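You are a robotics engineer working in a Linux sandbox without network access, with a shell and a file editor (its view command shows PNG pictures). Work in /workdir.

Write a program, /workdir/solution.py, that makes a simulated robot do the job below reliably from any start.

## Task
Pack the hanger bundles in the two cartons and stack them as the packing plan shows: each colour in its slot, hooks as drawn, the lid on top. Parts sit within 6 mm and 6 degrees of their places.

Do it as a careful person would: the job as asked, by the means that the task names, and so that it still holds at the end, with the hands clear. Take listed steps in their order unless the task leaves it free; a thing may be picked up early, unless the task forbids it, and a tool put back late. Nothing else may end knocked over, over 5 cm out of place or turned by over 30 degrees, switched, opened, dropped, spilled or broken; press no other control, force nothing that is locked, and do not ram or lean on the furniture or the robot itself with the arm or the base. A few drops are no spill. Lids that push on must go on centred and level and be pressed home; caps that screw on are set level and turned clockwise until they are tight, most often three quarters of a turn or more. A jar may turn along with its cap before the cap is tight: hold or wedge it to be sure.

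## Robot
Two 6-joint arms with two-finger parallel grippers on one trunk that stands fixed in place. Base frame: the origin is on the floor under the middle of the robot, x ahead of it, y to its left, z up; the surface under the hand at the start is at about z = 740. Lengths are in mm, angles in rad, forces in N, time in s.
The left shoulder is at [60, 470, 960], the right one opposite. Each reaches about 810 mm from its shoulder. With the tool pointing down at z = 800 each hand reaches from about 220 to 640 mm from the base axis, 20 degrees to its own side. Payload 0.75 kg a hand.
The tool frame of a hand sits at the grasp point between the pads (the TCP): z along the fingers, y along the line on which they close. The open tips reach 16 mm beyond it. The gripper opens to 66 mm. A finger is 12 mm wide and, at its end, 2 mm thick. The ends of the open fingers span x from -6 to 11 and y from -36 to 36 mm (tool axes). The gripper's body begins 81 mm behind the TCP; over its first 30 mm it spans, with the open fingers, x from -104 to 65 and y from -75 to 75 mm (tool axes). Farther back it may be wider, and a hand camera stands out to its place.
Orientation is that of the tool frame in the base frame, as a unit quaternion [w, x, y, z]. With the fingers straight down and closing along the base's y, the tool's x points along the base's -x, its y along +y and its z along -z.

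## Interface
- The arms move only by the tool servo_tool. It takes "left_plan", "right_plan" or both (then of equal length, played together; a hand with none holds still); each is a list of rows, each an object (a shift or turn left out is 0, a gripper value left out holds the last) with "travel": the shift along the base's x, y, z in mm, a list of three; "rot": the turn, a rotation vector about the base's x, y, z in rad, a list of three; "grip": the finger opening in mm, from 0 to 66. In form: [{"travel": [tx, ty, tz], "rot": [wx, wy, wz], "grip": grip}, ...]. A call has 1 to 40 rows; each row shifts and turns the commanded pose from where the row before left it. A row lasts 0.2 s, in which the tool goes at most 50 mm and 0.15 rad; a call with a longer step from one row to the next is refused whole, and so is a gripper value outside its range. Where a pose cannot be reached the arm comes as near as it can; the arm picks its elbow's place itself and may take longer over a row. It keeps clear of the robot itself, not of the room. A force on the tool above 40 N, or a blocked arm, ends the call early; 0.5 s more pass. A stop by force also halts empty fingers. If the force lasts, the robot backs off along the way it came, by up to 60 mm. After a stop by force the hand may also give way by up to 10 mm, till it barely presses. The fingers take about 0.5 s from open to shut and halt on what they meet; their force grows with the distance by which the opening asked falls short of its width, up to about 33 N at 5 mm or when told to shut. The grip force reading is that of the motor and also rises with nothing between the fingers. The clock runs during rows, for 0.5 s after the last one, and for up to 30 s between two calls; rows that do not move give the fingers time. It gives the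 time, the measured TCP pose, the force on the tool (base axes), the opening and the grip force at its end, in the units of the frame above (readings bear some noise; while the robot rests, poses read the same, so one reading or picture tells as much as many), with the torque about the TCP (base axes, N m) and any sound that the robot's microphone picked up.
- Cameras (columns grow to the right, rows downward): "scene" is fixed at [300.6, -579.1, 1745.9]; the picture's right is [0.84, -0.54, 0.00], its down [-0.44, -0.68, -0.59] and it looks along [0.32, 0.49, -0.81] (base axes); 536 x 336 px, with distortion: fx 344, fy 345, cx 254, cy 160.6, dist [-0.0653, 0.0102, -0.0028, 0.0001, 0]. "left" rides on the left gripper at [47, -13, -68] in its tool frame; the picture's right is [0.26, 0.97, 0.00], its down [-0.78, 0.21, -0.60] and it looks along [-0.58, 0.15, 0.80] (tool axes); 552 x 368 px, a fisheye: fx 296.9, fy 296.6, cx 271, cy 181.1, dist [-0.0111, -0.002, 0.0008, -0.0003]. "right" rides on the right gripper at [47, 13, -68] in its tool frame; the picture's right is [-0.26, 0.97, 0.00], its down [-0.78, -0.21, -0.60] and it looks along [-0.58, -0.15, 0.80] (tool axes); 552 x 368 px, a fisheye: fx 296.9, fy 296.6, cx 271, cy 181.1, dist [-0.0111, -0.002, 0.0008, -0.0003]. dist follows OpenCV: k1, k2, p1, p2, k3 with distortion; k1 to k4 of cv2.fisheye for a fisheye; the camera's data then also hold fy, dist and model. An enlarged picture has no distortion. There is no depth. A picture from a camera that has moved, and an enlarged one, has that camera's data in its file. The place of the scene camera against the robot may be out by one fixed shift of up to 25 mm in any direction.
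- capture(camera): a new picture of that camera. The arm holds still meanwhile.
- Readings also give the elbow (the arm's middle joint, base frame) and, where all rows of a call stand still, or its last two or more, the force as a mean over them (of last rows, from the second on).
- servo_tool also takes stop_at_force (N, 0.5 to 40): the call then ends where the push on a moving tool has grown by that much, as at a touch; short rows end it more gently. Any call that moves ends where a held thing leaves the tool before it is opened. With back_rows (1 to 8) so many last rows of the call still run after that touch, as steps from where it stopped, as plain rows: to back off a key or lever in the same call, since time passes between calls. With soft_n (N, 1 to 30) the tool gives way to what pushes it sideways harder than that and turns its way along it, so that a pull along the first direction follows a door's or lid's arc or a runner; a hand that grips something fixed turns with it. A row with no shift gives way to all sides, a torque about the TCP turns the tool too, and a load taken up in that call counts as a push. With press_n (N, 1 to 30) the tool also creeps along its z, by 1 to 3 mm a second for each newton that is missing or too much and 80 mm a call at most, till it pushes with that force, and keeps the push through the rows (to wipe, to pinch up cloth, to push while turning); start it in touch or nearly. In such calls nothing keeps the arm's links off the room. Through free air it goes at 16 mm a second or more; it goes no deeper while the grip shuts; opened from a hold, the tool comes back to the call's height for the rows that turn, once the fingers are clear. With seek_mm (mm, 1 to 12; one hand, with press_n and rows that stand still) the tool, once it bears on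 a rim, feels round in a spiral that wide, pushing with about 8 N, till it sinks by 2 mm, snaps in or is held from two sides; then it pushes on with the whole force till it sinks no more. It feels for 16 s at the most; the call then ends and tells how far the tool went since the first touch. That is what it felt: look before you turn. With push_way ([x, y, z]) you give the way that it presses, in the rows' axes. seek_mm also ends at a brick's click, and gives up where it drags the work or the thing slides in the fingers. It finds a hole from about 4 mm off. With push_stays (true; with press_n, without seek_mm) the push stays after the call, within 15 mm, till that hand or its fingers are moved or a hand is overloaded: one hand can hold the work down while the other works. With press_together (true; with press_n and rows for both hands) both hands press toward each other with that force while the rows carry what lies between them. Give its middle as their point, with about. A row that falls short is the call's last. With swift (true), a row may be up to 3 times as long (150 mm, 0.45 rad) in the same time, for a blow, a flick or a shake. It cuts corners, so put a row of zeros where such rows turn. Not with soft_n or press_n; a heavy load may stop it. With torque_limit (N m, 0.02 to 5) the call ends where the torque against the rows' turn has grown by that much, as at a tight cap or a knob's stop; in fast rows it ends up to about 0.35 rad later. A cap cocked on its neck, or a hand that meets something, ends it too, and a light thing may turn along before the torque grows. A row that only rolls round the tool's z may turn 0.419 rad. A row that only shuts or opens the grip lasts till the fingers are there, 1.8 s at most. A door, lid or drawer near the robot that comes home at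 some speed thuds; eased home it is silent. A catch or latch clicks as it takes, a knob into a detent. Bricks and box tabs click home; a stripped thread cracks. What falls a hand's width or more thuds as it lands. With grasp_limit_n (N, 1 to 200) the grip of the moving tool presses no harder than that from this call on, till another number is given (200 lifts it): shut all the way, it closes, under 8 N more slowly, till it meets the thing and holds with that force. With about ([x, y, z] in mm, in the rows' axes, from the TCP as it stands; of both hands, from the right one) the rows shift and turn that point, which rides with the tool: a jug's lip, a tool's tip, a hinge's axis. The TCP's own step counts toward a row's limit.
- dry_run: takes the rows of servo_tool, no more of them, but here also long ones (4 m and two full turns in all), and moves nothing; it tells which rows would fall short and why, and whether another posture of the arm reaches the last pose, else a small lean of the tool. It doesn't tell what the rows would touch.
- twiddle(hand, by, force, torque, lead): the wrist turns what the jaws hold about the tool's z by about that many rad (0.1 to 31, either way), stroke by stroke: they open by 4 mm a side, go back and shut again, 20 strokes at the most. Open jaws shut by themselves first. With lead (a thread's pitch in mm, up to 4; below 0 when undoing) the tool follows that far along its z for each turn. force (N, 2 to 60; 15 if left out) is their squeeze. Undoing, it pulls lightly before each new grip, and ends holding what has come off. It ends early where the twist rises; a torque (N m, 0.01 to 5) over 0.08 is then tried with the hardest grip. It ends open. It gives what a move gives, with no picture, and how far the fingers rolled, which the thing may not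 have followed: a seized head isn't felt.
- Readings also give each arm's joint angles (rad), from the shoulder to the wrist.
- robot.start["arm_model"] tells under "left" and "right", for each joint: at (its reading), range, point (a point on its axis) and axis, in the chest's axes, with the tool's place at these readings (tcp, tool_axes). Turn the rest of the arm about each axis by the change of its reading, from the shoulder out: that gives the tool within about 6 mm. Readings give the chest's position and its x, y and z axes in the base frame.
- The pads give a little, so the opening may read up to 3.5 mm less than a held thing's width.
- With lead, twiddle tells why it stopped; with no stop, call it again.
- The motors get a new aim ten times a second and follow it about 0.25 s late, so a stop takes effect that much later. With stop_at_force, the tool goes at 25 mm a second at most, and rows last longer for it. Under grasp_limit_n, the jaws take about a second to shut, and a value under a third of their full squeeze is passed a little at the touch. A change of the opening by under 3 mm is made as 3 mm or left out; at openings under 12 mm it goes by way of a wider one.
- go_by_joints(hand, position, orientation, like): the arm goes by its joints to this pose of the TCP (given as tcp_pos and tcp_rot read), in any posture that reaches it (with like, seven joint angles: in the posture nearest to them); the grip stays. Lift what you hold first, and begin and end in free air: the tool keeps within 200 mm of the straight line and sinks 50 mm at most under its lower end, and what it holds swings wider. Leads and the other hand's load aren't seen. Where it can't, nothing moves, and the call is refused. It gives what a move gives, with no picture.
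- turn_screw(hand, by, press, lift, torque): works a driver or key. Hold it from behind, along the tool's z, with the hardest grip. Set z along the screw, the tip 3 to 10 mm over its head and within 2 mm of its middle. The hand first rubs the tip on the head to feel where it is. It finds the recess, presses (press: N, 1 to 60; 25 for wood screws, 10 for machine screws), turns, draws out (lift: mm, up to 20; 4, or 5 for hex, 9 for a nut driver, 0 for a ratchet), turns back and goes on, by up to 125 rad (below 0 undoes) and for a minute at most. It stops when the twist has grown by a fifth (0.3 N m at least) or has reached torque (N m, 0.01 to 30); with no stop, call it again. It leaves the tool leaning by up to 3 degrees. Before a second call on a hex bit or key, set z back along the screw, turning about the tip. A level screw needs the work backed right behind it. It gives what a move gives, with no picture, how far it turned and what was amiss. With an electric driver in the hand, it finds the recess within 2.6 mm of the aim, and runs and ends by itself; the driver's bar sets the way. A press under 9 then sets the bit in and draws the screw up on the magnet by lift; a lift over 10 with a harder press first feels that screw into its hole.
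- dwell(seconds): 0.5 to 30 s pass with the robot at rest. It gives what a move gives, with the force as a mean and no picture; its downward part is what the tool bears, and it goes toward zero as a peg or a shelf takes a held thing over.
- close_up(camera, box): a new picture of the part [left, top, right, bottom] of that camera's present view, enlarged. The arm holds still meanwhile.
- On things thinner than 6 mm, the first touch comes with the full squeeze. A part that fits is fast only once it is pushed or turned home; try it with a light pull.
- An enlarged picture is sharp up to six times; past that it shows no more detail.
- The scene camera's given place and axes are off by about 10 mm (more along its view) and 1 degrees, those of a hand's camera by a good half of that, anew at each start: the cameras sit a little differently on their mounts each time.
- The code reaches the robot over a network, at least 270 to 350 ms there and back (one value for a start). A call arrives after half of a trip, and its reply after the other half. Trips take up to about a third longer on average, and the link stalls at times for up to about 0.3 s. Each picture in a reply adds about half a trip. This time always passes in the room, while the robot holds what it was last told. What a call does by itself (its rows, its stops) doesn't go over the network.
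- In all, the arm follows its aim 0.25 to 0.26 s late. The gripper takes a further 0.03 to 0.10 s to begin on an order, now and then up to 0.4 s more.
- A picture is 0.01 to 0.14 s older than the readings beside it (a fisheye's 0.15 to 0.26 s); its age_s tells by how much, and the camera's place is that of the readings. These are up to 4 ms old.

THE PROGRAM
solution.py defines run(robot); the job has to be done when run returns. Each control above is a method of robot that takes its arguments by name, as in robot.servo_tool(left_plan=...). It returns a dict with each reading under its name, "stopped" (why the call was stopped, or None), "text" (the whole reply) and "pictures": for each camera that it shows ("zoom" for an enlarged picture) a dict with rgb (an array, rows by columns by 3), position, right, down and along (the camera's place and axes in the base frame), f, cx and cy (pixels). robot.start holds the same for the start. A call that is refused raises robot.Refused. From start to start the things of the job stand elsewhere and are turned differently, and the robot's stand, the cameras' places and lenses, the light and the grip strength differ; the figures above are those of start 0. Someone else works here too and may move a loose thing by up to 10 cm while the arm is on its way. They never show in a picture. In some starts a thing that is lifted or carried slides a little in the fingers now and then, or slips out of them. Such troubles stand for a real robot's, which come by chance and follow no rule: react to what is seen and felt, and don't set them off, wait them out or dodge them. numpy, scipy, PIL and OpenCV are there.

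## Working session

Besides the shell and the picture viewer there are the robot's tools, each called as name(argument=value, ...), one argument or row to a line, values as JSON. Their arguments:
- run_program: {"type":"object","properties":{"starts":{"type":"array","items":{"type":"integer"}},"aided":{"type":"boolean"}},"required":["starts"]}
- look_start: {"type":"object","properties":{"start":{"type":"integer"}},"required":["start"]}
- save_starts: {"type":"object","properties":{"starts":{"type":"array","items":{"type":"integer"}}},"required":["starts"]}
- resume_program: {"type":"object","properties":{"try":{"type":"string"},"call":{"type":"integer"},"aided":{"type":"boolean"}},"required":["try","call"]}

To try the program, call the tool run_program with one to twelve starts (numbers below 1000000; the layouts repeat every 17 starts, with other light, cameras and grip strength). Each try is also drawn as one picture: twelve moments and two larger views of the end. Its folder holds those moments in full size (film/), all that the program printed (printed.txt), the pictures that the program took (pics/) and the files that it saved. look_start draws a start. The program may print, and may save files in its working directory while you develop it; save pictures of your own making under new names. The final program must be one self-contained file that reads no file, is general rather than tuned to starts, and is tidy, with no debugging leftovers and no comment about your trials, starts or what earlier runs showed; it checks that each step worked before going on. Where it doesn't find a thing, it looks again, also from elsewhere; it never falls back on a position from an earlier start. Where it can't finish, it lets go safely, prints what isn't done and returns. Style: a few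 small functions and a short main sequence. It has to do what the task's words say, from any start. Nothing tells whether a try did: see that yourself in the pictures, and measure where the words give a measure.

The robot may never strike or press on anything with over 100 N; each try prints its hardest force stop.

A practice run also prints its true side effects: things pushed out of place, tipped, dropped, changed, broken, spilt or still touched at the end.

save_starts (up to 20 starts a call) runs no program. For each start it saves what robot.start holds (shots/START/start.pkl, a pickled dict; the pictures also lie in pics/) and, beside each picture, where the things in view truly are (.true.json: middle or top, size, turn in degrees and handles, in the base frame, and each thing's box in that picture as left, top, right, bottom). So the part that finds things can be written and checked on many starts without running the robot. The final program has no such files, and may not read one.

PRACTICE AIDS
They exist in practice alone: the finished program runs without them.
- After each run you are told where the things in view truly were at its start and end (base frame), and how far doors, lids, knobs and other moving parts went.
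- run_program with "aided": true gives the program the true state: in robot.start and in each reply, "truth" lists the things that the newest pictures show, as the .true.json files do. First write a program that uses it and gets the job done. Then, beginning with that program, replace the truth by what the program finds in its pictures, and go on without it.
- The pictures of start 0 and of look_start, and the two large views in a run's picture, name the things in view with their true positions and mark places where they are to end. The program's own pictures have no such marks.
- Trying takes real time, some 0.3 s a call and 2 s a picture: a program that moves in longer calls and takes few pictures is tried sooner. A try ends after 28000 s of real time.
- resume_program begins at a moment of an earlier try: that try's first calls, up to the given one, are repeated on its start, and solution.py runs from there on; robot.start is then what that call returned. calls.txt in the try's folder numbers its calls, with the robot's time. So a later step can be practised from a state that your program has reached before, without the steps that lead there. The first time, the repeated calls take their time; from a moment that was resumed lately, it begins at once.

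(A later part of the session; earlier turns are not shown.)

```bash
cd /workdir && cat src/70_scene.py
```

```text
# --------------------------------------------------------------------- scene

SURENESS = {'blue': 1, 'pink': 1, None: .8, 'gold': .6, 'white': .3}  # card looks golden and the table white
AREAS = [grid((230, 950), ys, (TABLE, 900)) for ys in ((-620, 150), (-150, 620))]
INNER_WALLS = np.vstack([grid((-133, 133), range(-80, 81, 20), (100, 130)),
                         grid(range(-120, 121, 20), (-86, 86), (100, 130))])
JUST_FOUND = spread(50, 50, .4, .05, .05, 12)
ASKEW = spread(0, 0, 40, 25, 25, 0)  # what has fallen may lie on something
RESTING = spread(1.5, 1.5, .4, .1, .1, .5)
JUST_PUT = spread(3, 3, 3, 1.3, 1.3, 1.2)
LOST = 3  # views in a row that must miss a thing before its place is given up


class Eyes(Planner):
    """Moves the cameras and keeps the known things and the calibration up to date from each picture."""

    def __init__(self, robot):
        super().__init__([Arm(robot, name) for name in ('left', 'right')])
        self.robot, self.camera = robot, SceneCamera(robot.start['pictures']['scene'])
        self.overview = View(robot.start['pictures']['scene'], self.camera)
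        self.survey, self.marks, self.votes = Survey(self.arms + [self.camera]), [], defaultdict(Counter)

    def travel(self, arm, T, load=None, **options):
        goal = arm.solve(T)
        held = (load.shape, load.offset) if load else ()
        path = route(arm, arm.q, goal, self.obstacles(arm, load), *held, rounds=5) if within_reach(goal, 2 * DEG) else None
        if path is None:
            raise Trouble(f'no way for the {arm.name} arm')
        arm.follow(path, **options)

    def park(self, *arms):
        for arm in arms:
            T = pointing(270, 540 * arm.side, 1100, 0)
            if norm((arm.tool() - T)[:3, 3]) > 30:
                self.travel(arm, T, grip=66)

    def aim(self, arm, point, distance, marks=()):
        """Bring a hand's camera to a new view of a point that shows much of the marks; False if there is none."""
        around, spin = RANDOM.uniform(-np.pi, np.pi, (2, 4000))
        cameras = (pose(*point, around) @ move(RY, np.arccos(RANDOM.uniform(.35, 1, 4000)))
                   @ move(Z, distance * RANDOM.uniform(.8, 1.2, 4000)) @ move(RX, np.pi) @ move(RZ, spin) @ move(RX, -.17))
        q = arm.solve(cameras @ inv(arm.mount()))
        costs = strain(q) + abs(norm((q - arm.q) * JOINT_MM) - 350) / 500
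        best = np.argsort(costs)[:min(200, np.isfinite(costs).sum())]
        best = best[gaps(np.hstack(body_points(arm, q[best])), self.obstacles(arm)).min(-1, initial=999) > 50][:80]
        screens = self.screens(arm)
        for i in sorted(best, key=lambda i: costs[i] - sum(len(m.plain(cameras[i], screens)) ** .5 for m in marks))[:3]:
            path = route(arm, arm.q, q[i], self.obstacles(arm))
            if path is not None:
                arm.follow(path, grip=66, rest=1)
                return True
        return False

    def screens(self, eye, *without):
        """Boxes that may hide things from an eye."""
        return np.vstack([arm.boxes() for arm in self.arms if arm is not eye] + [
            thing.pose() @ thing.shape.boxes for thing in self.things if thing not in without])

    def look(self, arm):
        view = View(self.robot.capture(camera=arm.name)['pictures'][arm.name], arm)
        if arm.width > 60:
            sight_fingers(self.survey, view)
        view.cover_fingers()
        return view

    def zoom(self, points):
        pixels = self.overview.project(apply(inv(self.overview.pose()), points))
        size = np.array(self.overview.covered.shape[::-1]) - 1
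        corners = [*np.clip(pixels.min(0) - 6, 0, size - 40), *np.clip(pixels.max(0) + 6, 40, size)]
        reply = self.robot.close_up(camera='scene', box=[float(value) for value in corners])
        return View(reply['pictures']['zoom'], self.camera)

    def study(self, view):
        for thing in self.things:
            too_near = thing.shape is BUNDLE and norm(thing.centre() - view.pose()[:3, 3]) < 160
            if isinstance(thing.base, Place) and not too_near and (thing.shape is not RACK or self.marks):
                self.sight(view, thing)
        return view

    def sight(self, view, thing, narrow=1, sure=0):
        """Look for a thing where it is expected and, if it is there, learn from it."""
        parts = [part for part in self.things if part.base is thing and thing.shape is RACK]
        shape = joined([part.model(part.offset) for part in [thing] + parts])
        guess, cov = self.survey.expect(view, thing.base)
        cov = cov * narrow + RESTING * (thing.shape is RACK) + inv(thing.base.doubt) * (thing.shape is BUNDLE) / 2
        fit = Fit(view, shape, guess, cov, inv(view.pose()) @ grown(self.screens(view.eye, thing, *parts), 1.5))
        if fit.share < thing.shape.trust + sure or fit.count < 25 + 700 * sure:
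            thing.misses += len(fit.edges) > 80 and fit.share < .6 * thing.shape.trust
            if len(fit.edges) > 80 and thing.base not in self.survey.spans:
                thing.base.doubt = thing.base.doubt / 3  # search more widely next time
            return False
        self.survey.add(fit, thing.base)
        thing.misses = 0
        self.read(view, thing, view.pose() @ fit.pose @ thing.offset)
        return True

    def read(self, view, thing, T):
        """Count the votes of the marks on a thing that the view shows at that pose."""
        camera, screens = thing.pose() @ inv(T) @ view.pose(), self.screens(view.eye)
        for mark in self.marks:
            if mark.thing is thing:
                tints = view.tints(mark.plain(camera, screens))
                self.votes[mark.question].update(mark.meanings[tint] for tint in tints if tint in mark.meanings)

    def views(self, arm, things):
        """Pictures of things: from an arm as it stands, from the scene camera, and from the other arm."""
        points = np.vstack([surface(thing.pose() @ thing.shape.hull, 400) for thing in things])
        marks = [Mark(t, t.shape.edges[::6, :3], normal=(0, 1, 0) if t.shape is BUNDLE else None) for t in things]
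        small = things[0].shape is BUNDLE
        yield self.look(arm)
        for i in range(5):
            if i == 3 * small:
                yield self.zoom(points)
            elif self.aim(arm.other, *((things[0].centre(), 280) if small else (points.mean(0), 400)), marks):
                yield self.look(arm.other)

    def measure(self, arm, precision, *things):
        """Locate things anew, in the hand or at rest, to about that many mm."""
        holds = {thing: thing.offset for thing in things if thing.base is arm}
        for thing in things:
            thing.misses = 0
            if thing in holds:
                thing.rest_on(Place(thing.pose(), carried(inv(thing.offset), thing.shape.give)), thing.pose())
            elif thing.base in self.survey.spans:
                thing.base = Place(thing.base.pose(), JUST_PUT) if thing.fallen else thing.base.again(RESTING)
        try:
            for view in self.views(arm, things):
                for thing, hold in holds.items():
                    thing.offset = inv(thing.base.first) @ arm.pose() @ hold  # a resting arm creeps
                self.study(view)
                vague = {thing: self.survey.vagueness(thing.base, thing.shape.feet) / precision for thing in things}
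                if max(vague.values()) < 1 or any(thing.misses >= LOST for thing in things):
                    break
        finally:
            for thing in holds:
                self.survey.forget(thing.base)
                thing.rest_on(arm, thing.pose())
        self.park(arm.other)
        for thing in things:
            if thing.misses >= LOST or vague[thing] > 1.6:
                thing.misses = LOST
                raise Trouble(f'the {thing.name} is not seen where it should be')


class Scene(Eyes):
    """Finds the things and reads the plan."""

    def __init__(self, robot):
        super().__init__(robot)
        self.cartons, self.racks = [Thing('carton', CARTON) for _ in range(2)], [Thing('rack', RACK) for _ in range(2)]
        self.lid, self.card = Thing('lid', LID), Thing('packing plan', CARD)
        self.stock = [*self.cartons, self.lid, self.card, *self.racks]
        self.missing, self.views_taken = list(self.stock), Counter()
        self.marks = [*band_marks(*self.cartons), *band_marks(*self.cartons[::-1]), *plan_marks(self.card)]

    def take_stock(self):
        """The carton of each tier with its colours from the back to the band."""
        for _ in range(3):
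            self.explore()
            answers = {question: leader(votes) for question, votes in self.votes.items()}
            plan = [[answers[tier, slot] for slot in range(7)] for tier in range(2)]
            if sorted(plan[0] + plan[1]) == sorted(bundle.colour for bundle in self.bundles()):
                break
            for rack in self.racks:
                self.lose(rack)
        else:
            raise Trouble('the bundles do not match the plan')
        for thing in self.cartons + self.bundles():
            thing.offset = thing.offset @ move(RZ, answers[thing] + answers['hooks'] * (thing.shape is BUNDLE))
        corners = surface(self.hulls()[len(FIXED):], 400)[:, :2]
        self.table, self.marks = np.array([corners.min(0), corners.max(0)]), []
        self.cartons.sort(key=lambda carton: (carton is answers['yellow']) != (answers['band', 0] == 'yellow'))
        for carton, name in zip(self.cartons, ('lower carton', 'upper carton')):
            carton.name = name
        return plan

    def bundles(self):
        return [thing for thing in self.stock if thing.shape is BUNDLE]

    def explore(self):
        """Look around until all things are found and read and the arms are calibrated."""
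        for attempt in range(6):
            self.drop_missed()
            for thing in {mark.thing for mark in self.unread() if attempt in (2, 4)}:
                self.lose(thing)
            if self.missing:
                self.park(*self.arms)
                for area in AREAS:
                    self.discover(self.zoom(area))
            for arm in self.arms:
                for _ in range(14):
                    if wishes := self.wishes(arm):
                        self.park(arm.other)
                        self.inspect(arm, *wishes[RANDOM.integers(len(wishes))])
            if not self.missing and not self.unread():
                return
        raise Trouble(f'cannot make out the {(self.missing or [self.unread()[0].thing])[0].name}')

    def unread(self):
        return [mark for mark in self.marks if mark.thing in self.things and leader(self.votes[mark.question]) is None]

    def wishes(self, arm):
        """Points on an arm's side that its camera should see, with the distance and the marks there."""
        wishes, unread = [], self.unread()
        if self.views_taken[arm] < 10:
            wishes += [(thing.centre(), 400) for thing in self.things if thing.shape in (CARTON, LID)]
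        if self.views_taken[arm] >= 4:
            wishes += [(mark.centre(), 210 if mark.thing.shape is RACK else 350, [m for m in unread if m.thing is mark.thing])
                       for mark in unread]
        wishes += [(thing.centre(), 350) for thing in self.things
                   if thing.fallen and self.survey.vagueness(thing.base, thing.shape.feet) > 1.2]
        for thing in self.missing * 2:
            anywhere = RANDOM.uniform([300, 0, 800], [850, 450, 800]) * [1, arm.side, 1]
            wishes.append((thing.centre() if thing.base else anywhere, 420))
        return [wish for wish in wishes if wish[0][1] * arm.side > -170]

    def inspect(self, arm, *wish):
        if self.aim(arm, *wish):
            self.discover(self.look(arm))
            self.views_taken[arm] += 1
            self.drop_missed()
        if self.missing:
            self.discover(self.zoom(AREAS[RANDOM.integers(2)]))

    def drop_missed(self):
        for thing in self.things:
            if thing.misses >= LOST:
                self.lose(thing)

    def lose(self, thing):
        self.missing.append(thing)
        if self.marks:
            self.survey.forget(thing.base)
            thing.base = None
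        if thing.shape is RACK:
            self.stock = [other for other in self.stock if other.base is not thing]
            self.marks = [mark for mark in self.marks if mark.thing is not thing]
        elif thing.shape is CARTON:
            self.votes[thing], self.votes['yellow'] = Counter(), Counter()

    def discover(self, view):
        self.study(view)
        search = Search(view) if self.missing else None
        for thing in self.missing:
            if thing.shape is BUNDLE:
                self.find_in_rack(view, thing)
                continue
            others = np.array([other.pose() for other in self.things] + [pose()])
            height = NESTED * any(other.base is thing and other.shape is CARTON for other in self.stock)
            height, apart = (RANDOM.choice((0, 0, 20, 45)), 80) if thing.fallen else (height, 150)
            places = search.racks() if thing.shape is RACK else search.places(thing.shape, height)
            free = (T for T in places if norm((T - others)[:, :2, 3]).min() > apart)
            any(self.try_place(view, thing, T) for T in islice(free, 3))

    def find_in_rack(self, view, bundle):
        """Take a lost bundle to be in the nearest free slot that shows its colour."""
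        back = inv(bundle.pose())
        for slot in sorted(self.stops(bundle), key=lambda slot: norm(log(back @ slot.poses()[0]) * [1, 1, 0, 0, 0, 50])):
            if leader(self.colours(view, slot.base, slot.rest), 5) == bundle.colour:
                bundle.base, bundle.offset, bundle.misses = slot.base, slot.rest, 0
                self.missing = [other for other in self.missing if other is not bundle]
                return

    def confirm(self, arm, bundle):
        """Look until a bundle's colour shows in its slot."""
        for _ in range(8):
            view = self.look(arm)
            if leader(self.colours(view, bundle), 2) == bundle.colour and self.stands_out(view, bundle):
                return
            self.aim(arm, bundle.centre(), 260, [Mark(bundle, CREST)])
        bundle.misses = LOST
        raise Trouble(f'the {bundle.name} is not in its slot')

    def stands_out(self, view, bundle):
        """Card looks golden too, but a gold bundle is greener than the walls of its carton."""
        if bundle.colour != 'gold' or bundle.base.shape is RACK:
            return True
        crest, walls = (view.values(mark.plain(view.pose(), self.screens(view.eye)))[:, PINK]
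                        for mark in (Mark(bundle, CREST), Mark(bundle.base, INNER_WALLS)))
        return len(walls) > 0 and np.median(crest) < np.median(walls) - .03

    def try_place(self, view, thing, T):
        """Take a missing thing to stand at a pose, if the view bears that out."""
        before = thing.base, thing.offset, self.stock, self.missing
        if thing.base and thing.shape is not CARD and np.cos(yaw_of(T) - yaw_of(thing.pose())) < 0:
            T = T @ move(RZ, np.pi)
        thing.base, thing.offset = Place(T, JUST_FOUND + ASKEW * thing.fallen), np.eye(4)
        self.missing = [other for other in self.missing if other is not thing]
        bundles = self.bundles_in(view, thing) if thing.shape is RACK else []
        self.stock = self.stock + bundles
        if len(bundles) == 7 * (thing.shape is RACK) and self.sight(view, thing, .04, .1):
            self.marks += hook_marks(thing, bundles)
            return True
        thing.base, thing.offset, self.stock, self.missing = before
        return False

    def bundles_in(self, view, rack):
        """Centre a rack on the seven slots in a row that most surely show bundles, and give these."""
        row = [leader(self.colours(view, rack, pose(0, k * RACK_PITCH, RACK_FLOOR)), 5) for k in range(-5, 6)]
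        first = np.convolve([SURENESS.get(colour, 0) for colour in row], np.ones(7), 'valid').argmax()
        rack.base = Place(rack.pose() @ move(Y, (first - 2) * RACK_PITCH), JUST_FOUND)
        return [Thing(f'{colour} bundle', BUNDLE, rack, slot, str(colour))
                for slot, colour in zip(RACK_SLOTS, row[first:]) if colour in COLOURS]

    def colours(self, view, thing, T=np.eye(4)):
        """The colours that a view shows along the top of a bundle at that pose on a thing."""
        return Counter(view.tints(Mark(thing, apply(T, CREST), near=np.inf).plain(view.pose(), self.screens(view.eye))))
```

```bash
cd /workdir && cat src/80_job.py && cat calls.py
```

```text
# ------------------------------------------------------------------- the job

SKIN = np.vstack([apply(T, grid(np.linspace(-1, 1, 2 + int(half_sizes(T)[0])), np.linspace(-.9, .9, 13), (-1, 1)))
                  for T in BUNDLE.boxes])
PITCHES = np.arange(-14, 15, 2)
SWINGS = pose(z=106) @ move(RY, PITCHES[:, None] * DEG) @ pose(0, np.linspace(-1.5, 1.5, 13), -106)


class Grip:
    """How a bundle sits in the tapered fingers: their opening, and the stripes of its hangers in the hand's camera."""

    def __init__(self, view, bundle):
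        self.pose, self.width = inv(view.pose()) @ bundle.pose(), view.eye.width
        points = apply(self.pose, SKIN)
        self.skin = SKIN[~view.covers(points) & ~(hits(points, self.pose @ BUNDLE.boxes) > 2).any(0) & (norm(points) < 135)]
        self.pattern = self.stripes(view, np.eye(4)[None])[0]

    def stripes(self, view, moves):
        slope = cv2.Sobel(cv2.GaussianBlur(np.log(view.channels[..., LIGHT] + .02), (1, 5), 0), -1, 1, 0) / 8
        slope /= np.sqrt(cv2.blur(slope ** 2, (15, 15)) + 1e-4)
        return cv2.remap(slope, view.project(apply(self.pose @ moves, self.skin)).astype(np.float32), None, cv2.INTER_LINEAR)

    def matches(self, view):
        """How well the hooks and how well the frames match their pattern at each pitch."""
        stripes, hooks = np.array([self.stripes(view, row) for row in SWINGS]), self.skin[:, 2] > 84
        for now, before in ((stripes[..., part], self.pattern[part]) for part in (hooks, ~hooks)):
            yield ((now @ before + 1) / (norm(now) * norm(before) + 1)).max(1)

    def kept(self, view):
        (hooks, frames), level = self.matches(view), abs(PITCHES) < 3
        return (abs(view.eye.width - self.width) < .45 and hooks[level].max() > .5
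                and frames[level].max() > max(.5, frames.max() - .015))


class Packer:
    """Moves things from station to station."""

    def __init__(self, scene):
        self.scene, self.spot, self.grip, self.located, self.widest = scene, None, None, False, 0

    def holds(self, arm, thing):
        return thing.base is arm and .55 * thing.shape.thick < arm.width < thing.shape.thick + 7

    def steady(self, arm, thing):
        """Make sure that a thing is in the hand, and tell whether it still sits there as it was located."""
        if not self.holds(arm, thing):
            raise Trouble(f'the {thing.name} is not in the hand')
        if thing.shape is BUNDLE:
            view = self.scene.look(arm)
            self.located &= self.grip is None or self.grip.kept(view)
            self.grip = Grip(view, thing)
        return self.located

    def locate(self, arm, thing, precision):
        """Measure a carton or the lid; a bundle is known from its rack."""
        if thing.shape is not BUNDLE:
            self.scene.measure(arm, precision, thing)

    def take(self, arm, thing, grasp, station):
        scene, shape = self.scene, thing.shape
        scene.park(arm.other)
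        scene.travel(arm, thing.pose() @ grasp @ shape.back, grip=shape.wide)
        self.locate(arm, thing, 1.3)
        arm.settle(thing.pose() @ grasp @ shape.back, (2.5, 2, 4))
        arm.go(thing.pose() @ grasp @ move(Z, -14), speed=16)
        self.locate(arm, thing, 1.5)
        arm.go(thing.pose() @ grasp, speed=16, grip=shape.snug)
        arm.settle(thing.pose() @ grasp, (2, 1, 1.5))
        start, tools = thing.pose(), station.poses() @ grasp
        arm.grip(0)
        off = log(inv(arm.tool()) @ start @ grasp) * [1, 0, 1, 0, 1, 0]
        thing.base, thing.offset, thing.fallen = arm, exp(off) @ inv(grasp), False
        self.grip, self.located, self.widest = None, True, max(BUNDLE.thick, arm.width + .4)
        self.steady(arm, thing)
        arm.go(tools[1], raised(tools[2], 130 * abs(grasp[2, 1])))
        self.steady(arm, thing)
        self.locate(arm, thing, 2.5)

    def put(self, arm, thing, station):
        scene, shape, exact = self.scene, thing.shape, station.base in self.scene.cartons
        if exact and shape is LID:
            scene.measure(arm, 1, station.base)  # before the lid hides it
        scene.travel(arm, station.poses()[2] @ inv(thing.offset), thing, speed=42 if shape is BUNDLE else 28)
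        for _ in range(3):
            things = [thing] * (not self.steady(arm, thing) or shape is not BUNDLE)
            things += [station.base] * (exact and shape is not LID)
            if things:
                scene.measure(arm, (1.3 if shape is BUNDLE else .9) if exact else 2.5, *things)
            self.located, tools = True, station.poses() @ inv(thing.offset)
            if exact and shape is BUNDLE and arm.width > self.widest or not within_reach(arm.solve(tools), 4 * DEG).all():
                raise Trouble(f'the {thing.name} has slid in the fingers')
            if self.insert(arm, thing, *tools) and not self.shoved(arm, thing, station):
                self.release(arm, thing, station)
            if not self.holds(arm, thing):
                return self.leave(arm, thing, station)
            arm.go(raised(arm.tool(), max(0, (tools[1] - arm.tool())[2, 3])), tools[2])
            self.located = False
        raise Trouble(f'the {thing.name} does not go in')

    def insert(self, arm, thing, bottom, hover, top):
        """Whether a thing goes down to its place without standing on something or moving in the fingers."""
        with suppress(Trouble):
            arm.settle(top, (1.5, 3, 5), thing.offset, thing.shape.feet)
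            if self.lower(arm, thing, top, hover, 50, 25):
                arm.settle(hover, (1.5 if thing.shape is BUNDLE else .9, .9, 2.5), thing.offset, thing.shape.feet)
                if self.steady(arm, thing):
                    via = self.sways(thing, hover) if thing.shape is BUNDLE else ()
                    return self.lower(arm, thing, hover, bottom, 25, 6.5, via) and self.steady(arm, thing)
        return False

    def sways(self, thing, hover):
        """Tool poses that sink past the tips of the teeth with the wrist swaying, so that a bundle finds its slot."""
        wrist = apply(inv(thing.offset), [(0, 0, -200)])[0]
        pivot, turns = thing.offset @ pose(*wrist), move(RX, 3.8 / wrist[2] * np.r_[(-1) ** np.arange(14), 0])
        return raised(hover, -np.linspace(5, 15, 15)) @ pivot @ turns @ inv(pivot)

    def lower(self, arm, thing, top, bottom, stage, speed, via=()):
        """Go down in stages of at most that many mm; False where the hand lags behind."""
        for target in np.linspace(top, bottom, 2 + int((top - bottom)[2, 3] / stage))[1:]:
            arm.go(*via, target, speed=speed)
            if ((arm.tool() - target) @ thing.offset)[2, 3] > 3.8 + stage / 12:
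                return False
            via = ()
        return True

    def shoved(self, arm, thing, station):
        """Whether a bundle has pushed its carton aside, as it does when one end stays on a tooth."""
        if thing.shape is not BUNDLE or station.base.shape is RACK:
            return False
        before = station.base.pose()
        self.scene.measure(arm, 2, station.base)
        return abs((inv(before) @ station.base.pose())[0, 3]) > 3

    def release(self, arm, thing, station):
        """Open the fingers; shut them again just above a bundle, which may have stayed between them."""
        if thing.shape is BUNDLE and station.base.shape is RACK:
            arm.go(raised(arm.tool(), -7), speed=8)
        arm.grip(thing.shape.loose)
        if thing.shape is BUNDLE:
            tips = apply(inv(station.base.pose() @ station.rest) @ arm.tool(), [(3.4, 0, 16)])[0, 2]
            arm.go(raised(arm.tool(), max(0, OVER_HOOK - tips)))
            arm.grip(0)

    def leave(self, arm, thing, station):
        """Draw back and see that the thing sits in its place."""
        scene, shape, stacked = self.scene, thing.shape, isinstance(station.base, Thing)
        rest = station.base.pose() @ station.rest
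        thing.rest_on(station.base if shape is BUNDLE else Place(rest, JUST_PUT if stacked else SET_DOWN), rest)
        arm.go(arm.tool() @ shape.back)
        if shape is BUNDLE:
            return scene.confirm(arm, thing)
        scene.measure(arm, 1.3, thing, *[station.base] * (stacked and shape is CARTON))
        off = apply(inv(station.base.pose() @ station.rest) @ thing.pose(), shape.feet) - shape.feet
        if stacked and (abs(off) > (5, 5, 4)).any():
            thing.rest_on(Place(thing.pose(), RESTING), thing.pose())
            raise Trouble(f'the {thing.name} is not seated')

    def put_aside(self, arm, thing):
        """Put a thing that is still held on a stop."""
        scene, grasp, stops = self.scene, inv(thing.offset), self.scene.stops(thing)
        ways = np.reshape([stop.poses() for stop in stops], (-1, 3, 4, 4))
        costs = reach_costs([arm], thing.shape, ways, grasp[None])[:, 0] + norm((ways[:, 0] - thing.pose())[:, :3, 3]) / 800
        usable = (stops[i] for i in np.argsort(costs) if costs[i] < np.inf and scene.fits(arm, thing, grasp, stops[i]))
        for stop in islice(usable, 3):
            if self.holds(arm, thing):
                clear = scene.open_way(thing, Station(thing, hover=0)).poses()[2]
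                with suppress(Trouble):
                    arm.go(clear @ inv(thing.offset))
                if (clear - thing.pose())[2, 3] > 2 * MARGIN:
                    return  # still down between other things, it would drag them along
                with suppress(Trouble):
                    self.put(arm, thing, scene.open_way(thing, stop))

    def let_go(self):
        """Set down what is held, open the hands and draw them back from the things."""
        for arm in self.scene.arms:
            for thing in self.scene.things:
                if self.holds(arm, thing):
                    arm.play([{'travel': [0, 0, -10]}] * 40, stop_at_force=12)
                if thing.base is arm:
                    thing.rest_on(Place(thing.pose(), RESTING), thing.pose())
                    thing.misses, thing.fallen = LOST, thing.shape is not BUNDLE
            if arm.width < BUNDLE.loose:
                arm.grip(BUNDLE.wide)
            if gaps(arm.tool()[:3, 3], self.scene.hulls()) < 10:
                with suppress(Trouble):
                    arm.go(arm.tool() @ CARTON.back)

    def bring(self, thing, goals):
        """Move a thing, by way of stops if need be, until it is in one of the goals."""
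        scene, later = self.scene, []
        for _ in range(10):
            scene.explore()
            self.put_back(scene.cartons[0])
            try:
                moved, arm, grasp, (start, station, *later) = scene.next_move(thing, goals, later[:-1] + scene.stops(thing))
                self.take(arm, moved, grasp, start)
                self.put(arm, moved, station)
                if station in goals:
                    return
            except Trouble as trouble:
                print(f'{trouble}: trying again')
                for held in scene.things:
                    if held.base in scene.arms:
                        self.put_aside(held.base, held)
                self.let_go()
        raise Trouble(f'the {thing.name} is not in its place')

    def stand(self, carton, spot):
        self.spot = None
        self.bring(carton, [spot])
        self.spot = spot

    def put_back(self, carton):
        """Return a carton that was moved off the stack's spot while still empty."""
        empty = not any(thing.base is carton for thing in self.scene.things)
        if self.spot and empty and norm((carton.pose() - self.spot.poses()[0])[:3, 3]) > 25:
            self.stand(carton, self.spot)

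    def pack(self, carton, bundles):
        """Fill the slots towards the arm that serves them; a bundle may come in over a nearer, empty one."""
        shoulder = min((arm.links[:3] for arm in self.scene.arms),
                       key=lambda point: 2 * norm(point - carton.centre()) + norm(point - bundles[0].centre()))
        slots = list(range(7))[::1 if apply(inv(carton.pose()), [shoulder])[0, 1] < 0 else -1]
        for i, slot in enumerate(slots):
            self.bring(bundles[slot], [in_carton(carton, slot, entry) for entry in slots[i:]])

    def stack(self, lower, upper):
        self.bring(upper, [on_carton(lower, NESTED)])
        upper.base = upper.base.again(RESTING)
        lower.rest_on(upper, lower.pose())


def share_out(plan, racks, bundles):
    """The bundles for the slots of each carton, from the rack that suits it best."""
    tiers, left = [], list(bundles)
    for colours in plan:
        rack = max(racks, key=lambda rack: (Counter(colours) & Counter(b.colour for b in left if b.base is rack)).total())
        tiers.append([])
        for colour in colours:
            tiers[-1].append(max((b for b in left if b.colour == colour), key=lambda b: b.base is rack))
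            left.remove(tiers[-1][-1])
    return tiers


def do_job(scene, packer, to_do):
    """Do the steps in their order and strike each from the list."""
    tiers = share_out(scene.take_stock(), scene.racks, scene.bundles())
    lower, upper = scene.cartons
    packer.stand(lower, on_table(*scene.stack_spot(lower, upper, scene.lid, tiers)))
    packer.pack(lower, tiers[0])
    to_do.pop(0)
    packer.stack(lower, upper)
    to_do.pop(0)
    packer.pack(upper, tiers[1])
    to_do.pop(0)
    packer.bring(scene.lid, [on_carton(upper, LID_SEAT, turn) for turn in TURNS])
    to_do.pop(0)


def run(robot):
    scene = Scene(robot)
    packer = Packer(scene)
    to_do = ['packing the lower carton', 'stacking the cartons', 'packing the upper carton', 'putting the lid on']
    try:
        do_job(scene, packer, to_do)
    except (Trouble, robot.Refused) as trouble:
        print(f'Not done: {", ".join(to_do)} ({trouble})')
        packer.let_go()
    for arm in scene.arms:
        with suppress(Trouble):
            scene.park(arm)
"""map calls of an unlogged run to its pictures"""
import glob,sys
def pictures(d):
    files=[p for p in sorted(glob.glob(d+'/pics/*.png'),key=lambda p:int(p.split('/')[-1].split('_')[0])) if '/000_' not in p]; out={}
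    for l in open(d+'/calls.txt'):
        w=l.split()
        if w[0].isdigit() and w[3] in('capture','close_up'): out[int(w[0])]=(float(w[1]),files.pop(0))
    assert not files; return out
if __name__=='__main__':
    from montage import montage
    P=pictures(sys.argv[1]); a,b,*st=map(int,sys.argv[2:]); N=[n for n in P if a<=n<=b][::st[0] if st else 1]
    montage([P[n][1] for n in N],4,'v/a.png',.62,[f'{n} {P[n][0]:.0f}s' for n in N]); print(N)
```

View /workdir/runs/045_start158/film.png

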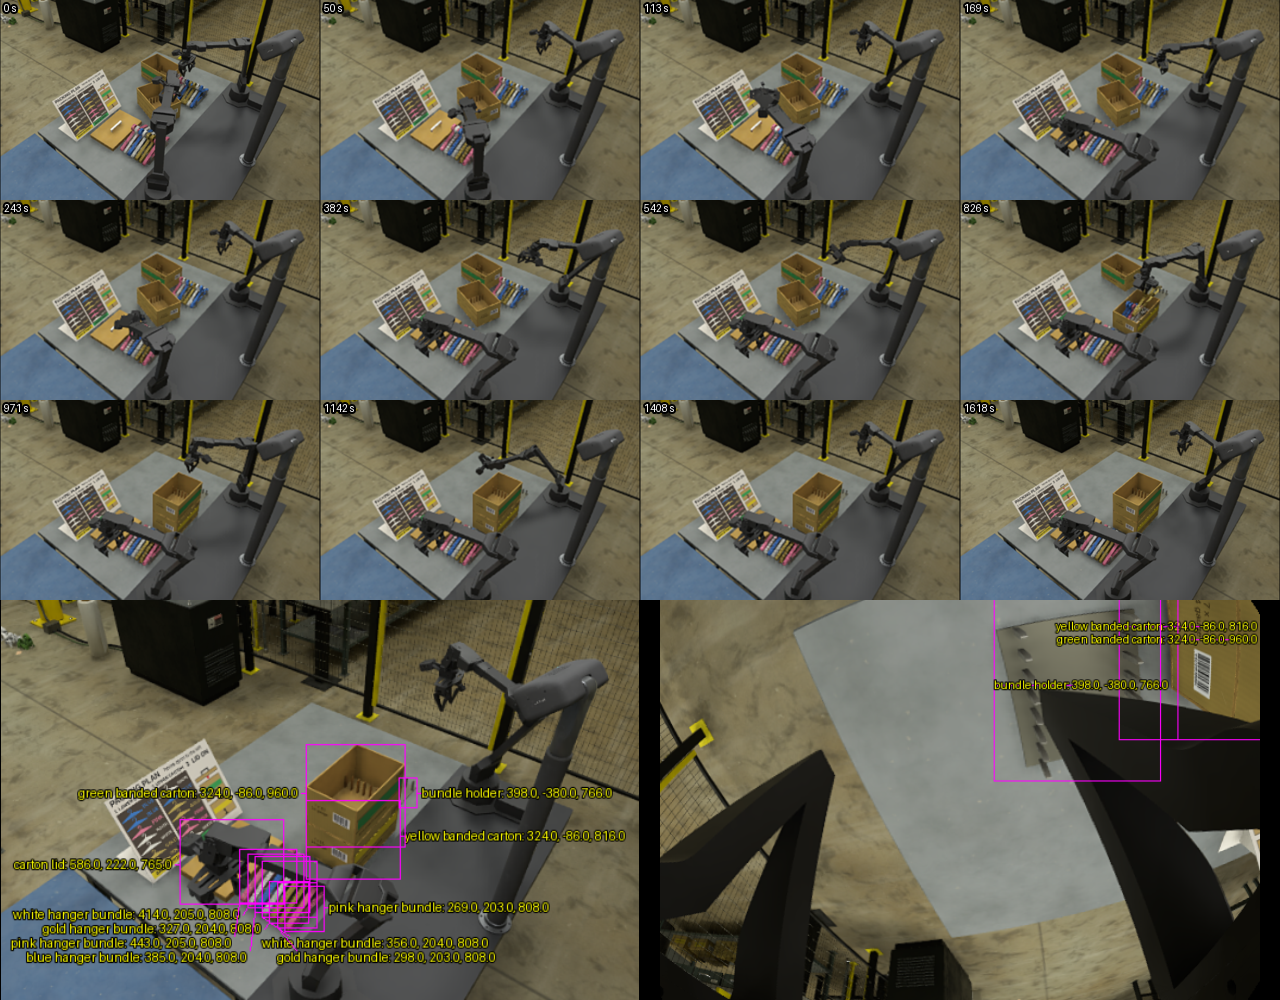

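```bash
cd /workdir && awk '$2>930 && $2<1130' runs/045_start158/calls.txt | awk '{printf "%s:%s:%s  ", $1,$2,$4} END{print ""}' && cat src/55_finding.py && python3 calls.py runs/045_start158 470 545 2
```

```text
449:932.0:servo_tool  450:933.7:servo_tool  451:935.7:servo_tool  452:936.0:capture  453:937.6:servo_tool  454:938.8:servo_tool  455:940.2:servo_tool  456:940.5:capture  457:941.1:close_up  458:947.4:servo_tool  459:947.7:capture  460:948.3:close_up  461:952.0:servo_tool  462:952.3:capture  463:955.9:servo_tool  464:956.9:servo_tool  465:958.3:servo_tool  466:960.0:servo_tool  467:961.6:servo_tool  468:963.4:servo_tool  469:963.8:capture  470:964.4:close_up  471:967.8:servo_tool  472:968.1:capture  473:971.4:servo_tool  474:977.4:servo_tool  475:977.8:close_up  476:978.8:close_up  477:982.9:servo_tool  478:983.3:capture  479:984.2:close_up  480:991.2:servo_tool  481:991.5:capture  482:992.4:close_up  483:1000.1:servo_tool  484:1000.4:capture  485:1001.4:close_up  486:1007.4:servo_tool  487:1007.7:capture  488:1008.6:close_up  489:1013.1:servo_tool  490:1013.4:capture  491:1014.4:close_up  492:1019.8:servo_tool  493:1020.1:capture  494:1021.0:close_up  495:1027.4:servo_tool  496:1027.7:capture  497:1028.7:close_up  498:1034.7:servo_tool  499:1035.0:capture  500:1036.0:close_up  501:1042.8:servo_tool  502:1043.2:capture  503:1044.2:close_up  504:1052.0:servo_tool  505:1052.3:capture  506:1053.3:close_up  507:1059.4:servo_tool  508:1059.7:capture  509:1060.7:close_up  510:1064.7:servo_tool  511:1065.0:capture  512:1066.0:close_up  513:1069.7:servo_tool  514:1070.0:capture  515:1071.0:close_up  516:1076.3:servo_tool  517:1076.7:capture  518:1077.6:close_up  519:1083.1:servo_tool  520:1083.4:close_up  521:1084.5:close_up  522:1088.7:servo_tool  523:1089.0:capture  524:1090.0:close_up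  525:1093.6:servo_tool  526:1093.9:capture  527:1095.0:close_up  528:1102.4:servo_tool  529:1102.7:capture  530:1103.8:close_up  531:1111.2:servo_tool  532:1111.5:capture  533:1112.6:close_up  534:1117.0:servo_tool  535:1117.4:capture  536:1118.3:close_up  537:1126.2:servo_tool  538:1126.5:capture  539:1127.6:close_up  


# ------------------------------------------------------------------- finding

CELL, BORDER = 5, 56
GROUND = np.moveaxis(np.mgrid[-30:1330:CELL, -930:930:CELL], 0, -1)
YAWS = np.arange(36) * np.pi / 36
CREST = np.array([(s * x, 0, z) for s in (-1, 1)  # points along the top of a bundle
                  for x, z in [(8, 125), (17, 118), *((x, 73.5 - .39 * x) for x in range(30, 125, 13))]])


class Search:
    """Tries shapes at every yaw and place on the table in one view."""

    def __init__(self, view):
        self.view, self.layers = view, {}
        self.picture = cv2.GaussianBlur(view.channels, (0, 0), .8)
        self.picture[view.covered > 0] = np.nan

    def shifted(self, cell, channel):
        """What the view shows at that many cells from each place."""
        x, y, level = cell
        if level not in self.layers:
            points = np.dstack([GROUND, np.full(GROUND.shape[:2], TABLE + level * CELL)])
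            pixels = self.view.project(apply(inv(self.view.pose()), points))
            self.layers[level] = np.moveaxis(self.view.at(self.picture, pixels), 2, 0).copy()
        return self.layers[level][channel, BORDER + x:x - BORDER, BORDER + y:y - BORDER]

    def scores(self, pairs, channels, full, yaws=YAWS):
        """How much higher the view is at the first point of each pair than at the second."""
        cells = np.round(apply(pose(yaw=yaws)[:, None], pairs) / CELL).astype(int)
        return np.array([sum(np.nan_to_num(np.clip(self.shifted(a, c) - self.shifted(b, c), -full, full), copy=False)
                             for (a, b), c in zip(turned, channels)) for turned in cells]) / (full * len(pairs))

    def places(self, shape, height):
        """The likeliest poses of a carton, the lid or the card that high over the table."""
        edges, yaws = shape.placed(pose(z=height)).edges[::len(shape.edges) // 80], YAWS - np.pi * (shape is CARD)
        ways = edges[:, 6:9] / norm(edges[:, 6:9])[:, None]
        pairs = edges[:, None, :3] + [[4], [-7]] * ways[:, None]
        return (raised(T, height) for T in peaks(self.scores(pairs, edges[:, 9].astype(int), .15, yaws), yaws, .15))

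    def racks(self):
        """The likeliest poses of a row of seven bundles."""
        pairs = [(p, p + (0, aside, 0)) for p in CREST for aside in (-20, 20)]
        pairs += [((s * 118, 0, 24), (s * x, 0, 11)) for s in (-1, 1) for x in (140, 145, 150, 155)]
        pairs = np.add(pairs, (0, 0, RACK_FLOOR))
        single = np.max([self.scores(pairs, [c] * len(pairs), .25) for c in COLOURS.values()], 0)
        slots = np.round(apply(pose(yaw=YAWS), RACK_SLOTS[:, :3, 3])[..., :2] / CELL).astype(int)
        rows = [sum(np.roll(layer, -cell, (0, 1)) for cell in cells) / 7 for layer, cells in zip(single, slots)]
        return peaks(np.array(rows), YAWS, .4)


def peaks(scores, yaws, least):
    """The best poses that lie well apart."""
    for _ in range(8):
        k, i, j = np.unravel_index(scores.argmax(), scores.shape)
        if scores[k, i, j] < least:
            return
        yield pose(*GROUND[BORDER + i, BORDER + j], TABLE, yaws[k])
        scores[np.arange(k - 3, k + 4) % len(yaws), max(i - 4, 0):i + 5, max(j - 4, 0):j + 5] = -1
[470, 475, 478, 481, 484, 487, 490, 493, 496, 499, 502, 505, 508, 511, 514, 517, 520, 523, 526, 529, 532, 535, 538, 541, 544]
```

```bash
cd /workdir && cat src/50_survey.py && sed -n 1,200p src/40_vision.py
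```

```text
# ------------------------------------------------- calibration and placement

class SceneCamera:
    name, q, jitter = 'scene', np.zeros(6), spread(.4, .4, 2.5, .01, .01, .03)

    def __init__(self, picture):
        self.stated, self.error = stated_pose(picture), np.zeros(6)
        self.doubt = np.linalg.inv(spread(18, 18, 22, 1.2, 1.2, 1.2))

    def camera(self, q):
        T = np.broadcast_to(self.stated @ exp(self.error), np.shape(q)[:-1] + (4, 4))
        return T, adjoint(T)


class Place:
    """Where a thing stands between two disturbances."""

    def __init__(self, T, cov):
        self.first, self.doubt, self.error = T, np.linalg.inv(cov), np.zeros(6)

    def pose(self):
        return self.first @ exp(self.error)

    def again(self, cov):
        """A new place about here, as high and as level as this one was first taken to be."""
        return Place(self.first @ exp(self.error * [1, 1, 0, 0, 0, 1]), cov)


class Survey:
    """Finds the errors of arms and cameras and the places of things from all sightings together."""

    def __init__(self, eyes):
        self.sightings = {eye: [] for eye in eyes}
        self.solve()

    def expect(self, view, place):
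        """Pose of a place in a view's frame, and its covariance."""
        camera, twists = view.eye.camera(view.q)
        T = place.pose()
        moves, span = -adjoint(inv(T)) @ twists, self.spans[view.eye]
        if place in self.spans:
            moves, span = np.c_[moves, np.eye(6)], np.r_[span, self.spans[place]]
        cov = moves @ self.cov[np.ix_(span, span)] @ moves.T
        cov += carried(inv(T) @ camera, view.eye.jitter) + (0 if place in self.spans else inv(place.doubt))
        return inv(camera) @ T, cov

    def add(self, fit, place):
        """Note a sighting of a place, or (with None) of the eye's own fingers."""
        jitter = carried(inv(fit.pose), fit.view.eye.jitter) * (.2 if place is None else 1)
        scale = min(1, 150 / fit.count)
        blur = scale * inv(np.eye(6) + scale * fit.weight @ jitter)
        self.sightings[fit.view.eye].append((fit.view.q, place, inv(fit.pose), blur @ fit.weight, blur @ fit.pull))
        self.solve()

    def vagueness(self, place, points):
        """The largest standard deviation of points at a place, given the calibration."""
        span = self.spans.get(place)
        covs = carried(pose(*-points.T), inv(place.doubt if span is None else self.weight[np.ix_(span, span)]))
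        return np.linalg.eigvalsh(covs[:, :3, :3]).max() ** .5

    def forget(self, place):
        for sightings in self.sightings.values():
            sightings[:] = [sighting for sighting in sightings if sighting[1] is not place]

    def solve(self):
        places = (sighting[1] for sightings in self.sightings.values() for sighting in sightings if sighting[1])
        unknowns = list(dict.fromkeys([*self.sightings, *places]))
        ends = np.cumsum([len(unknown.error) for unknown in unknowns])
        self.spans = {unknown: np.arange(end - len(unknown.error), end) for unknown, end in zip(unknowns, ends)}
        for _ in range(2):
            H, g = np.zeros((ends[-1], ends[-1])), np.zeros(ends[-1])
            for unknown, span in self.spans.items():
                H[np.ix_(span, span)], g[span] = unknown.doubt, unknown.doubt @ unknown.error
            for eye in self.sightings:
                if self.sightings[eye]:
                    self.gather(eye, H, g)
            self.weight, self.cov = H, inv(H)
            for unknown, span in self.spans.items():
                unknown.error = unknown.error - self.cov[span] @ g

    def gather(self, eye, H, g):
        q, places, back, weights, pulls = zip(*self.sightings[eye])
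        cameras, twists = eye.camera(np.array(q))
        T = np.array([place.pose() if place else camera @ inv(eye.mount()) for place, camera in zip(places, cameras)])
        misses, slopes = log(np.array(back) @ inv(cameras) @ T), -adjoint(inv(T)) @ twists
        for place, miss, moves, weight, pull in zip(places, misses, slopes, weights, pulls):
            if place:
                moves, span = np.c_[moves, np.eye(6)], np.r_[self.spans[eye], self.spans[place]]
            else:
                moves, span = moves[:, 15:], self.spans[eye][15:]
            trust = 1 / (1 + miss @ weight @ miss / 30)
            H[np.ix_(span, span)] += trust * moves.T @ weight @ moves
            g[span] += trust * moves.T @ (weight @ miss - pull)


def sight_fingers(survey, view):
    """Find where the camera sits on its hand."""
    arm, span = view.eye, survey.spans[view.eye][15:]
    cov = carried(arm.mount(), survey.cov[np.ix_(span, span)] + .2 * arm.jitter)
    fit = Fit(view, fingers_shape(arm.width), inv(arm.mount()), cov)
    if fit.share > .6:
        survey.add(fit, None)


# -------------------------------------------------------------------- vision

class View:
    """One picture, with the eye that took it."""

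    def __init__(self, picture, eye):
        self.picture, self.eye, self.q = picture, eye, eye.q
        self.rgb = cv2.GaussianBlur(picture['rgb'].astype(np.float32), (0, 0), .7)
        self.rgb /= np.percentile(self.rgb[..., 0], 90)
        r, g, b = np.moveaxis(self.rgb, 2, 0)
        self.channels = np.dstack([r - .6 * b, (r - b) / (r + b + .1), self.rgb.max(2), (b - r) / (r + b + .1),
                                   (r + b - 2 * g) / (r + g + .1), (g - b) / (g + b + .1), 2 * g - r - b, self.rgb.min(2)])
        self.covered = np.zeros(r.shape, np.uint8)
        self.covered[:3] = self.covered[-3:] = self.covered[:, :3] = self.covered[:, -3:] = 1

    def cover_fingers(self):
        for s in (-1, 1):
            corners = apply(inv(self.eye.mount()), finger_corners(self.eye.width, s))
            for a, b in zip(corners, corners[1:]):
                pixels = self.project(np.linspace(a, b, 4).reshape(-1, 3))
                cv2.fillConvexPoly(self.covered, cv2.convexHull(pixels.round().astype(np.int32)), 1)
        self.covered = cv2.dilate(self.covered, np.ones((5, 5)))

    def pose(self):
        return self.eye.camera(self.q)[0]

    def project(self, points):
        """Pixels of points in the camera's frame."""
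        c, k = self.picture, self.picture.get('dist')
        x, y, z = np.moveaxis(points, -1, 0)
        if c.get('model') == 'fisheye':
            r = np.hypot(x, y) + 1e-9
            t = np.arctan2(r, z)
            scale = t * np.polyval([*k[::-1], 1], np.minimum(t * t, 3)) / r
            x, y = x * scale, y * scale
        else:
            x, y = np.clip([x, y] / np.maximum(z, 1), -1.5, 1.5)
            if k is not None:
                rr = x * x + y * y
                scale = 1 + rr * (k[0] + rr * (k[1] + rr * k[4]))
                x, y = (x * scale + 2 * k[2] * x * y + k[3] * (rr + 2 * x * x),
                        y * scale + 2 * k[3] * x * y + k[2] * (rr + 2 * y * y))
        return np.stack([c['f'] * x + c['cx'], c.get('fy', c['f']) * y + c['cy']], -1)

    def at(self, image, pixels):
        """Nearest values of an image."""
        u = np.clip(pixels + .5, 0, np.array(self.covered.shape[::-1]) - 1).astype(int)
        return image[u[..., 1], u[..., 0]]

    def covers(self, points):
        """Which points of the camera's frame are outside the picture or behind the fingers."""
        return (points[:, 2] < 10) | (self.at(self.covered, self.project(points)) > 0)

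    def values(self, points):
        """The channels at those points of the camera's frame that the picture shows."""
        return self.at(self.channels, self.project(points[~self.covers(points)]))

    def tints(self, points):
        """The names of the colours at those points."""
        return np.array(list(TINTS))[norm(self.values(points)[:, None, BLUE:GOLD] - list(TINTS.values())).argmin(1)]


def hits(points, boxes):
    """How far before each point of the camera's frame its line of sight enters each box; nan if it doesn't."""
    back, inner = inv(boxes).astype(np.float32), (1 - .3 / half_sizes(boxes))[..., None].astype(np.float32)
    rays = back[:, :3, :3] @ points.T.astype(np.float32) + 1e-12
    near, far = ((s * inner - back[:, :3, 3:]) / rays for s in (-1, 1))
    enter, leave = np.minimum(near, far).max(1), np.maximum(near, far).min(1)
    return np.where((enter < leave) & (leave > 0), (1 - enter) * norm(points), np.nan)


def trace(view, edges, T):
    """Pixels of edge points, their normals, and how far a twist of T moves them along these."""
    points = apply(T, edges[:, :3])
    pixels = view.project(points)
    slope = (view.project(points[:, None] + .01 * T[:3, :3].T) - pixels[:, None]) / .01
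    normals = np.einsum('ni,nij->nj', edges[:, 3:6], slope) @ [[0, 1], [-1, 0]]
    normals /= norm(normals)[:, None] + 1e-9
    push = np.einsum('nij,nj->ni', slope, normals)
    side = np.where((push * edges[:, 6:9]).sum(1) < 0, -1, 1)[:, None]
    normals, push = normals * side, push * side
    return pixels - normals * edges[:, 10:11], normals, np.c_[push, np.cross(edges[:, :3], push)]


def nearest_steps(view, edges, pixels, normals, reach):
    """How far along each normal the picture steps up; nan where it doesn't."""
    s = np.arange(-reach - 1, reach + 1.1, .5)
    line = (pixels[:, None] + s[:, None] * normals[:, None]).astype(np.float32)
    each = np.arange(len(edges))
    values = cv2.remap(view.channels, line, None, cv2.INTER_LINEAR)[each, :, edges[:, 9].astype(int)]
    rise = values[:, 2:] - values[:, :-2]
    a, b, c = rise[:, :-2], rise[:, 1:-1], rise[:, 2:]
    worth = ((b >= a) & (b > c) & (b > .02)) * np.minimum(b, .12) * np.exp(-(s[2:-2] / reach) ** 2)
    best = each, worth.argmax(1)
    found = s[2:-2][best[1]] + .25 * (a - c)[best] / ((a - 2 * b + c)[best] - 1e-9)
    return np.where(worth[best] > 0, found, np.nan)


class Fit:
    """A shape laid on the edges of a view: its pose in the camera's frame and how well it is known."""

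    def __init__(self, view, shape, guess, cov, screens=()):
        self.view, self.shape, self.guess, self.screens = view, shape, guess, np.reshape(screens, (-1, 4, 4))
        self.pose, self.prior, self.count, self.share = guess, np.linalg.inv(cov), 0, 0
        self.look()
        if len(self.edges) < 16:
            return
        moves = trace(view, self.edges, guess)[2]
        doubt = np.sqrt(np.percentile(np.einsum('ni,ij,nj->n', moves, cov, moves), 75))
        starts = self.likely_twists(cov, doubt) if doubt > 2.5 else [np.zeros(6)]
        tries = [self.refine(twist, (7, 5, 3)) for twist in starts]
        twist = max(tries, key=lambda t: t[1].sum() - t[0] @ self.prior @ t[0] / 2)[0]
        self.pose = guess @ exp(twist)
        self.look()
        if len(self.edges) >= 16:
            twist, met, self.weight, self.pull = self.refine(twist, (3, 2, 2))
            ways = [met[abs(self.edges[:, 3:6]).argmax(1) == axis] for axis in (X, Y)]
            self.pose, self.count = guess @ exp(twist), met.sum()
            self.share = min([met.mean()] + [way.mean() + .15 for way in ways if len(way) >= 12])

    def look(self):
        """Keep the edge points that can be seen."""
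        edges = self.shape.edges.copy()
        sides = np.cross(edges[:, :3] - inv(self.pose)[:3, 3], edges[:, 3:6])
        sides *= (np.sign((sides * edges[:, 6:9]).sum(1)) / norm(sides))[:, None]
        edges[:, :3] -= sides * edges[:, 11:]
        self.edges = edges[self.shows(edges[:, :3] - 1.3 * sides * (edges[:, 11:] > 0), edges[:, 9])]

    def shows(self, points, colours):
        """Which points are in plain view, with nothing of that colour behind them."""
        points = apply(self.pose, points)
        seen = ~self.view.covers(points)
        before = hits(points[seen], np.vstack([self.pose @ self.shape.boxes, self.screens]))
        alike = np.r_[self.shape.colours, [WARM] * len(self.screens)][:, None] == colours[seen]
        seen[seen] = ~((before > 2) | alike & (before < np.inf)).any(0)
        return seen

    def likely_twists(self, cov, doubt):
        view, edges = self.view, self.edges[::1 + len(self.edges) // 90]
        normals, each = trace(view, edges, self.guess)[1], np.arange(len(edges))
        soft = cv2.GaussianBlur(view.channels, (0, 0), np.clip(doubt / 8, 1, 2.5))
        rises = np.stack([cv2.Sobel(soft, -1, 1, 0), cv2.Sobel(soft, -1, 0, 1)], -1) / 8
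        twists, kept = np.zeros((1, 6)), []
        for scale, count in ((1.3, 1500), (.3, 800), (.12, 500)):
            twists = twists[np.arange(count) % len(twists)] + RANDOM.multivariate_normal(np.zeros(6), cov * scale ** 2, count)
            pixels = view.project(apply(self.guess @ exp(twists), edges[:, :3]))
            rise = (view.at(rises, pixels)[:, each, edges[:, 9].astype(int)] * normals).sum(-1)
            order = np.argsort(-np.clip(rise, -.01, .025).sum(1))[:40]
            twists, pixels = twists[order], pixels[order]
        for i in range(len(twists)):
            if all(abs(((pixels[i] - pixels[j]) * normals).sum(1)).mean() > 2.5 for j in kept):
                kept.append(i)
        return twists[kept[:4]]

    def refine(self, twist, reaches):
        for reach in reaches:
            pixels, normals, moves = trace(self.view, self.edges, self.guess @ exp(twist))
            gaps = np.nan_to_num(nearest_steps(self.view, self.edges, pixels, normals, reach), nan=99)
            for _ in range(3):
                weights = (1 + (gaps / (.35 * reach)) ** 2) ** -2 / (.6 * reach) ** 2
                weight = moves.T @ (moves * weights[:, None])
                change = np.linalg.solve(weight + self.prior, moves.T @ (weights * gaps) - self.prior @ twist)
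                twist, gaps = twist + change, gaps - moves @ change
        return twist, abs(gaps) < .9, weight, self.prior @ twist
```

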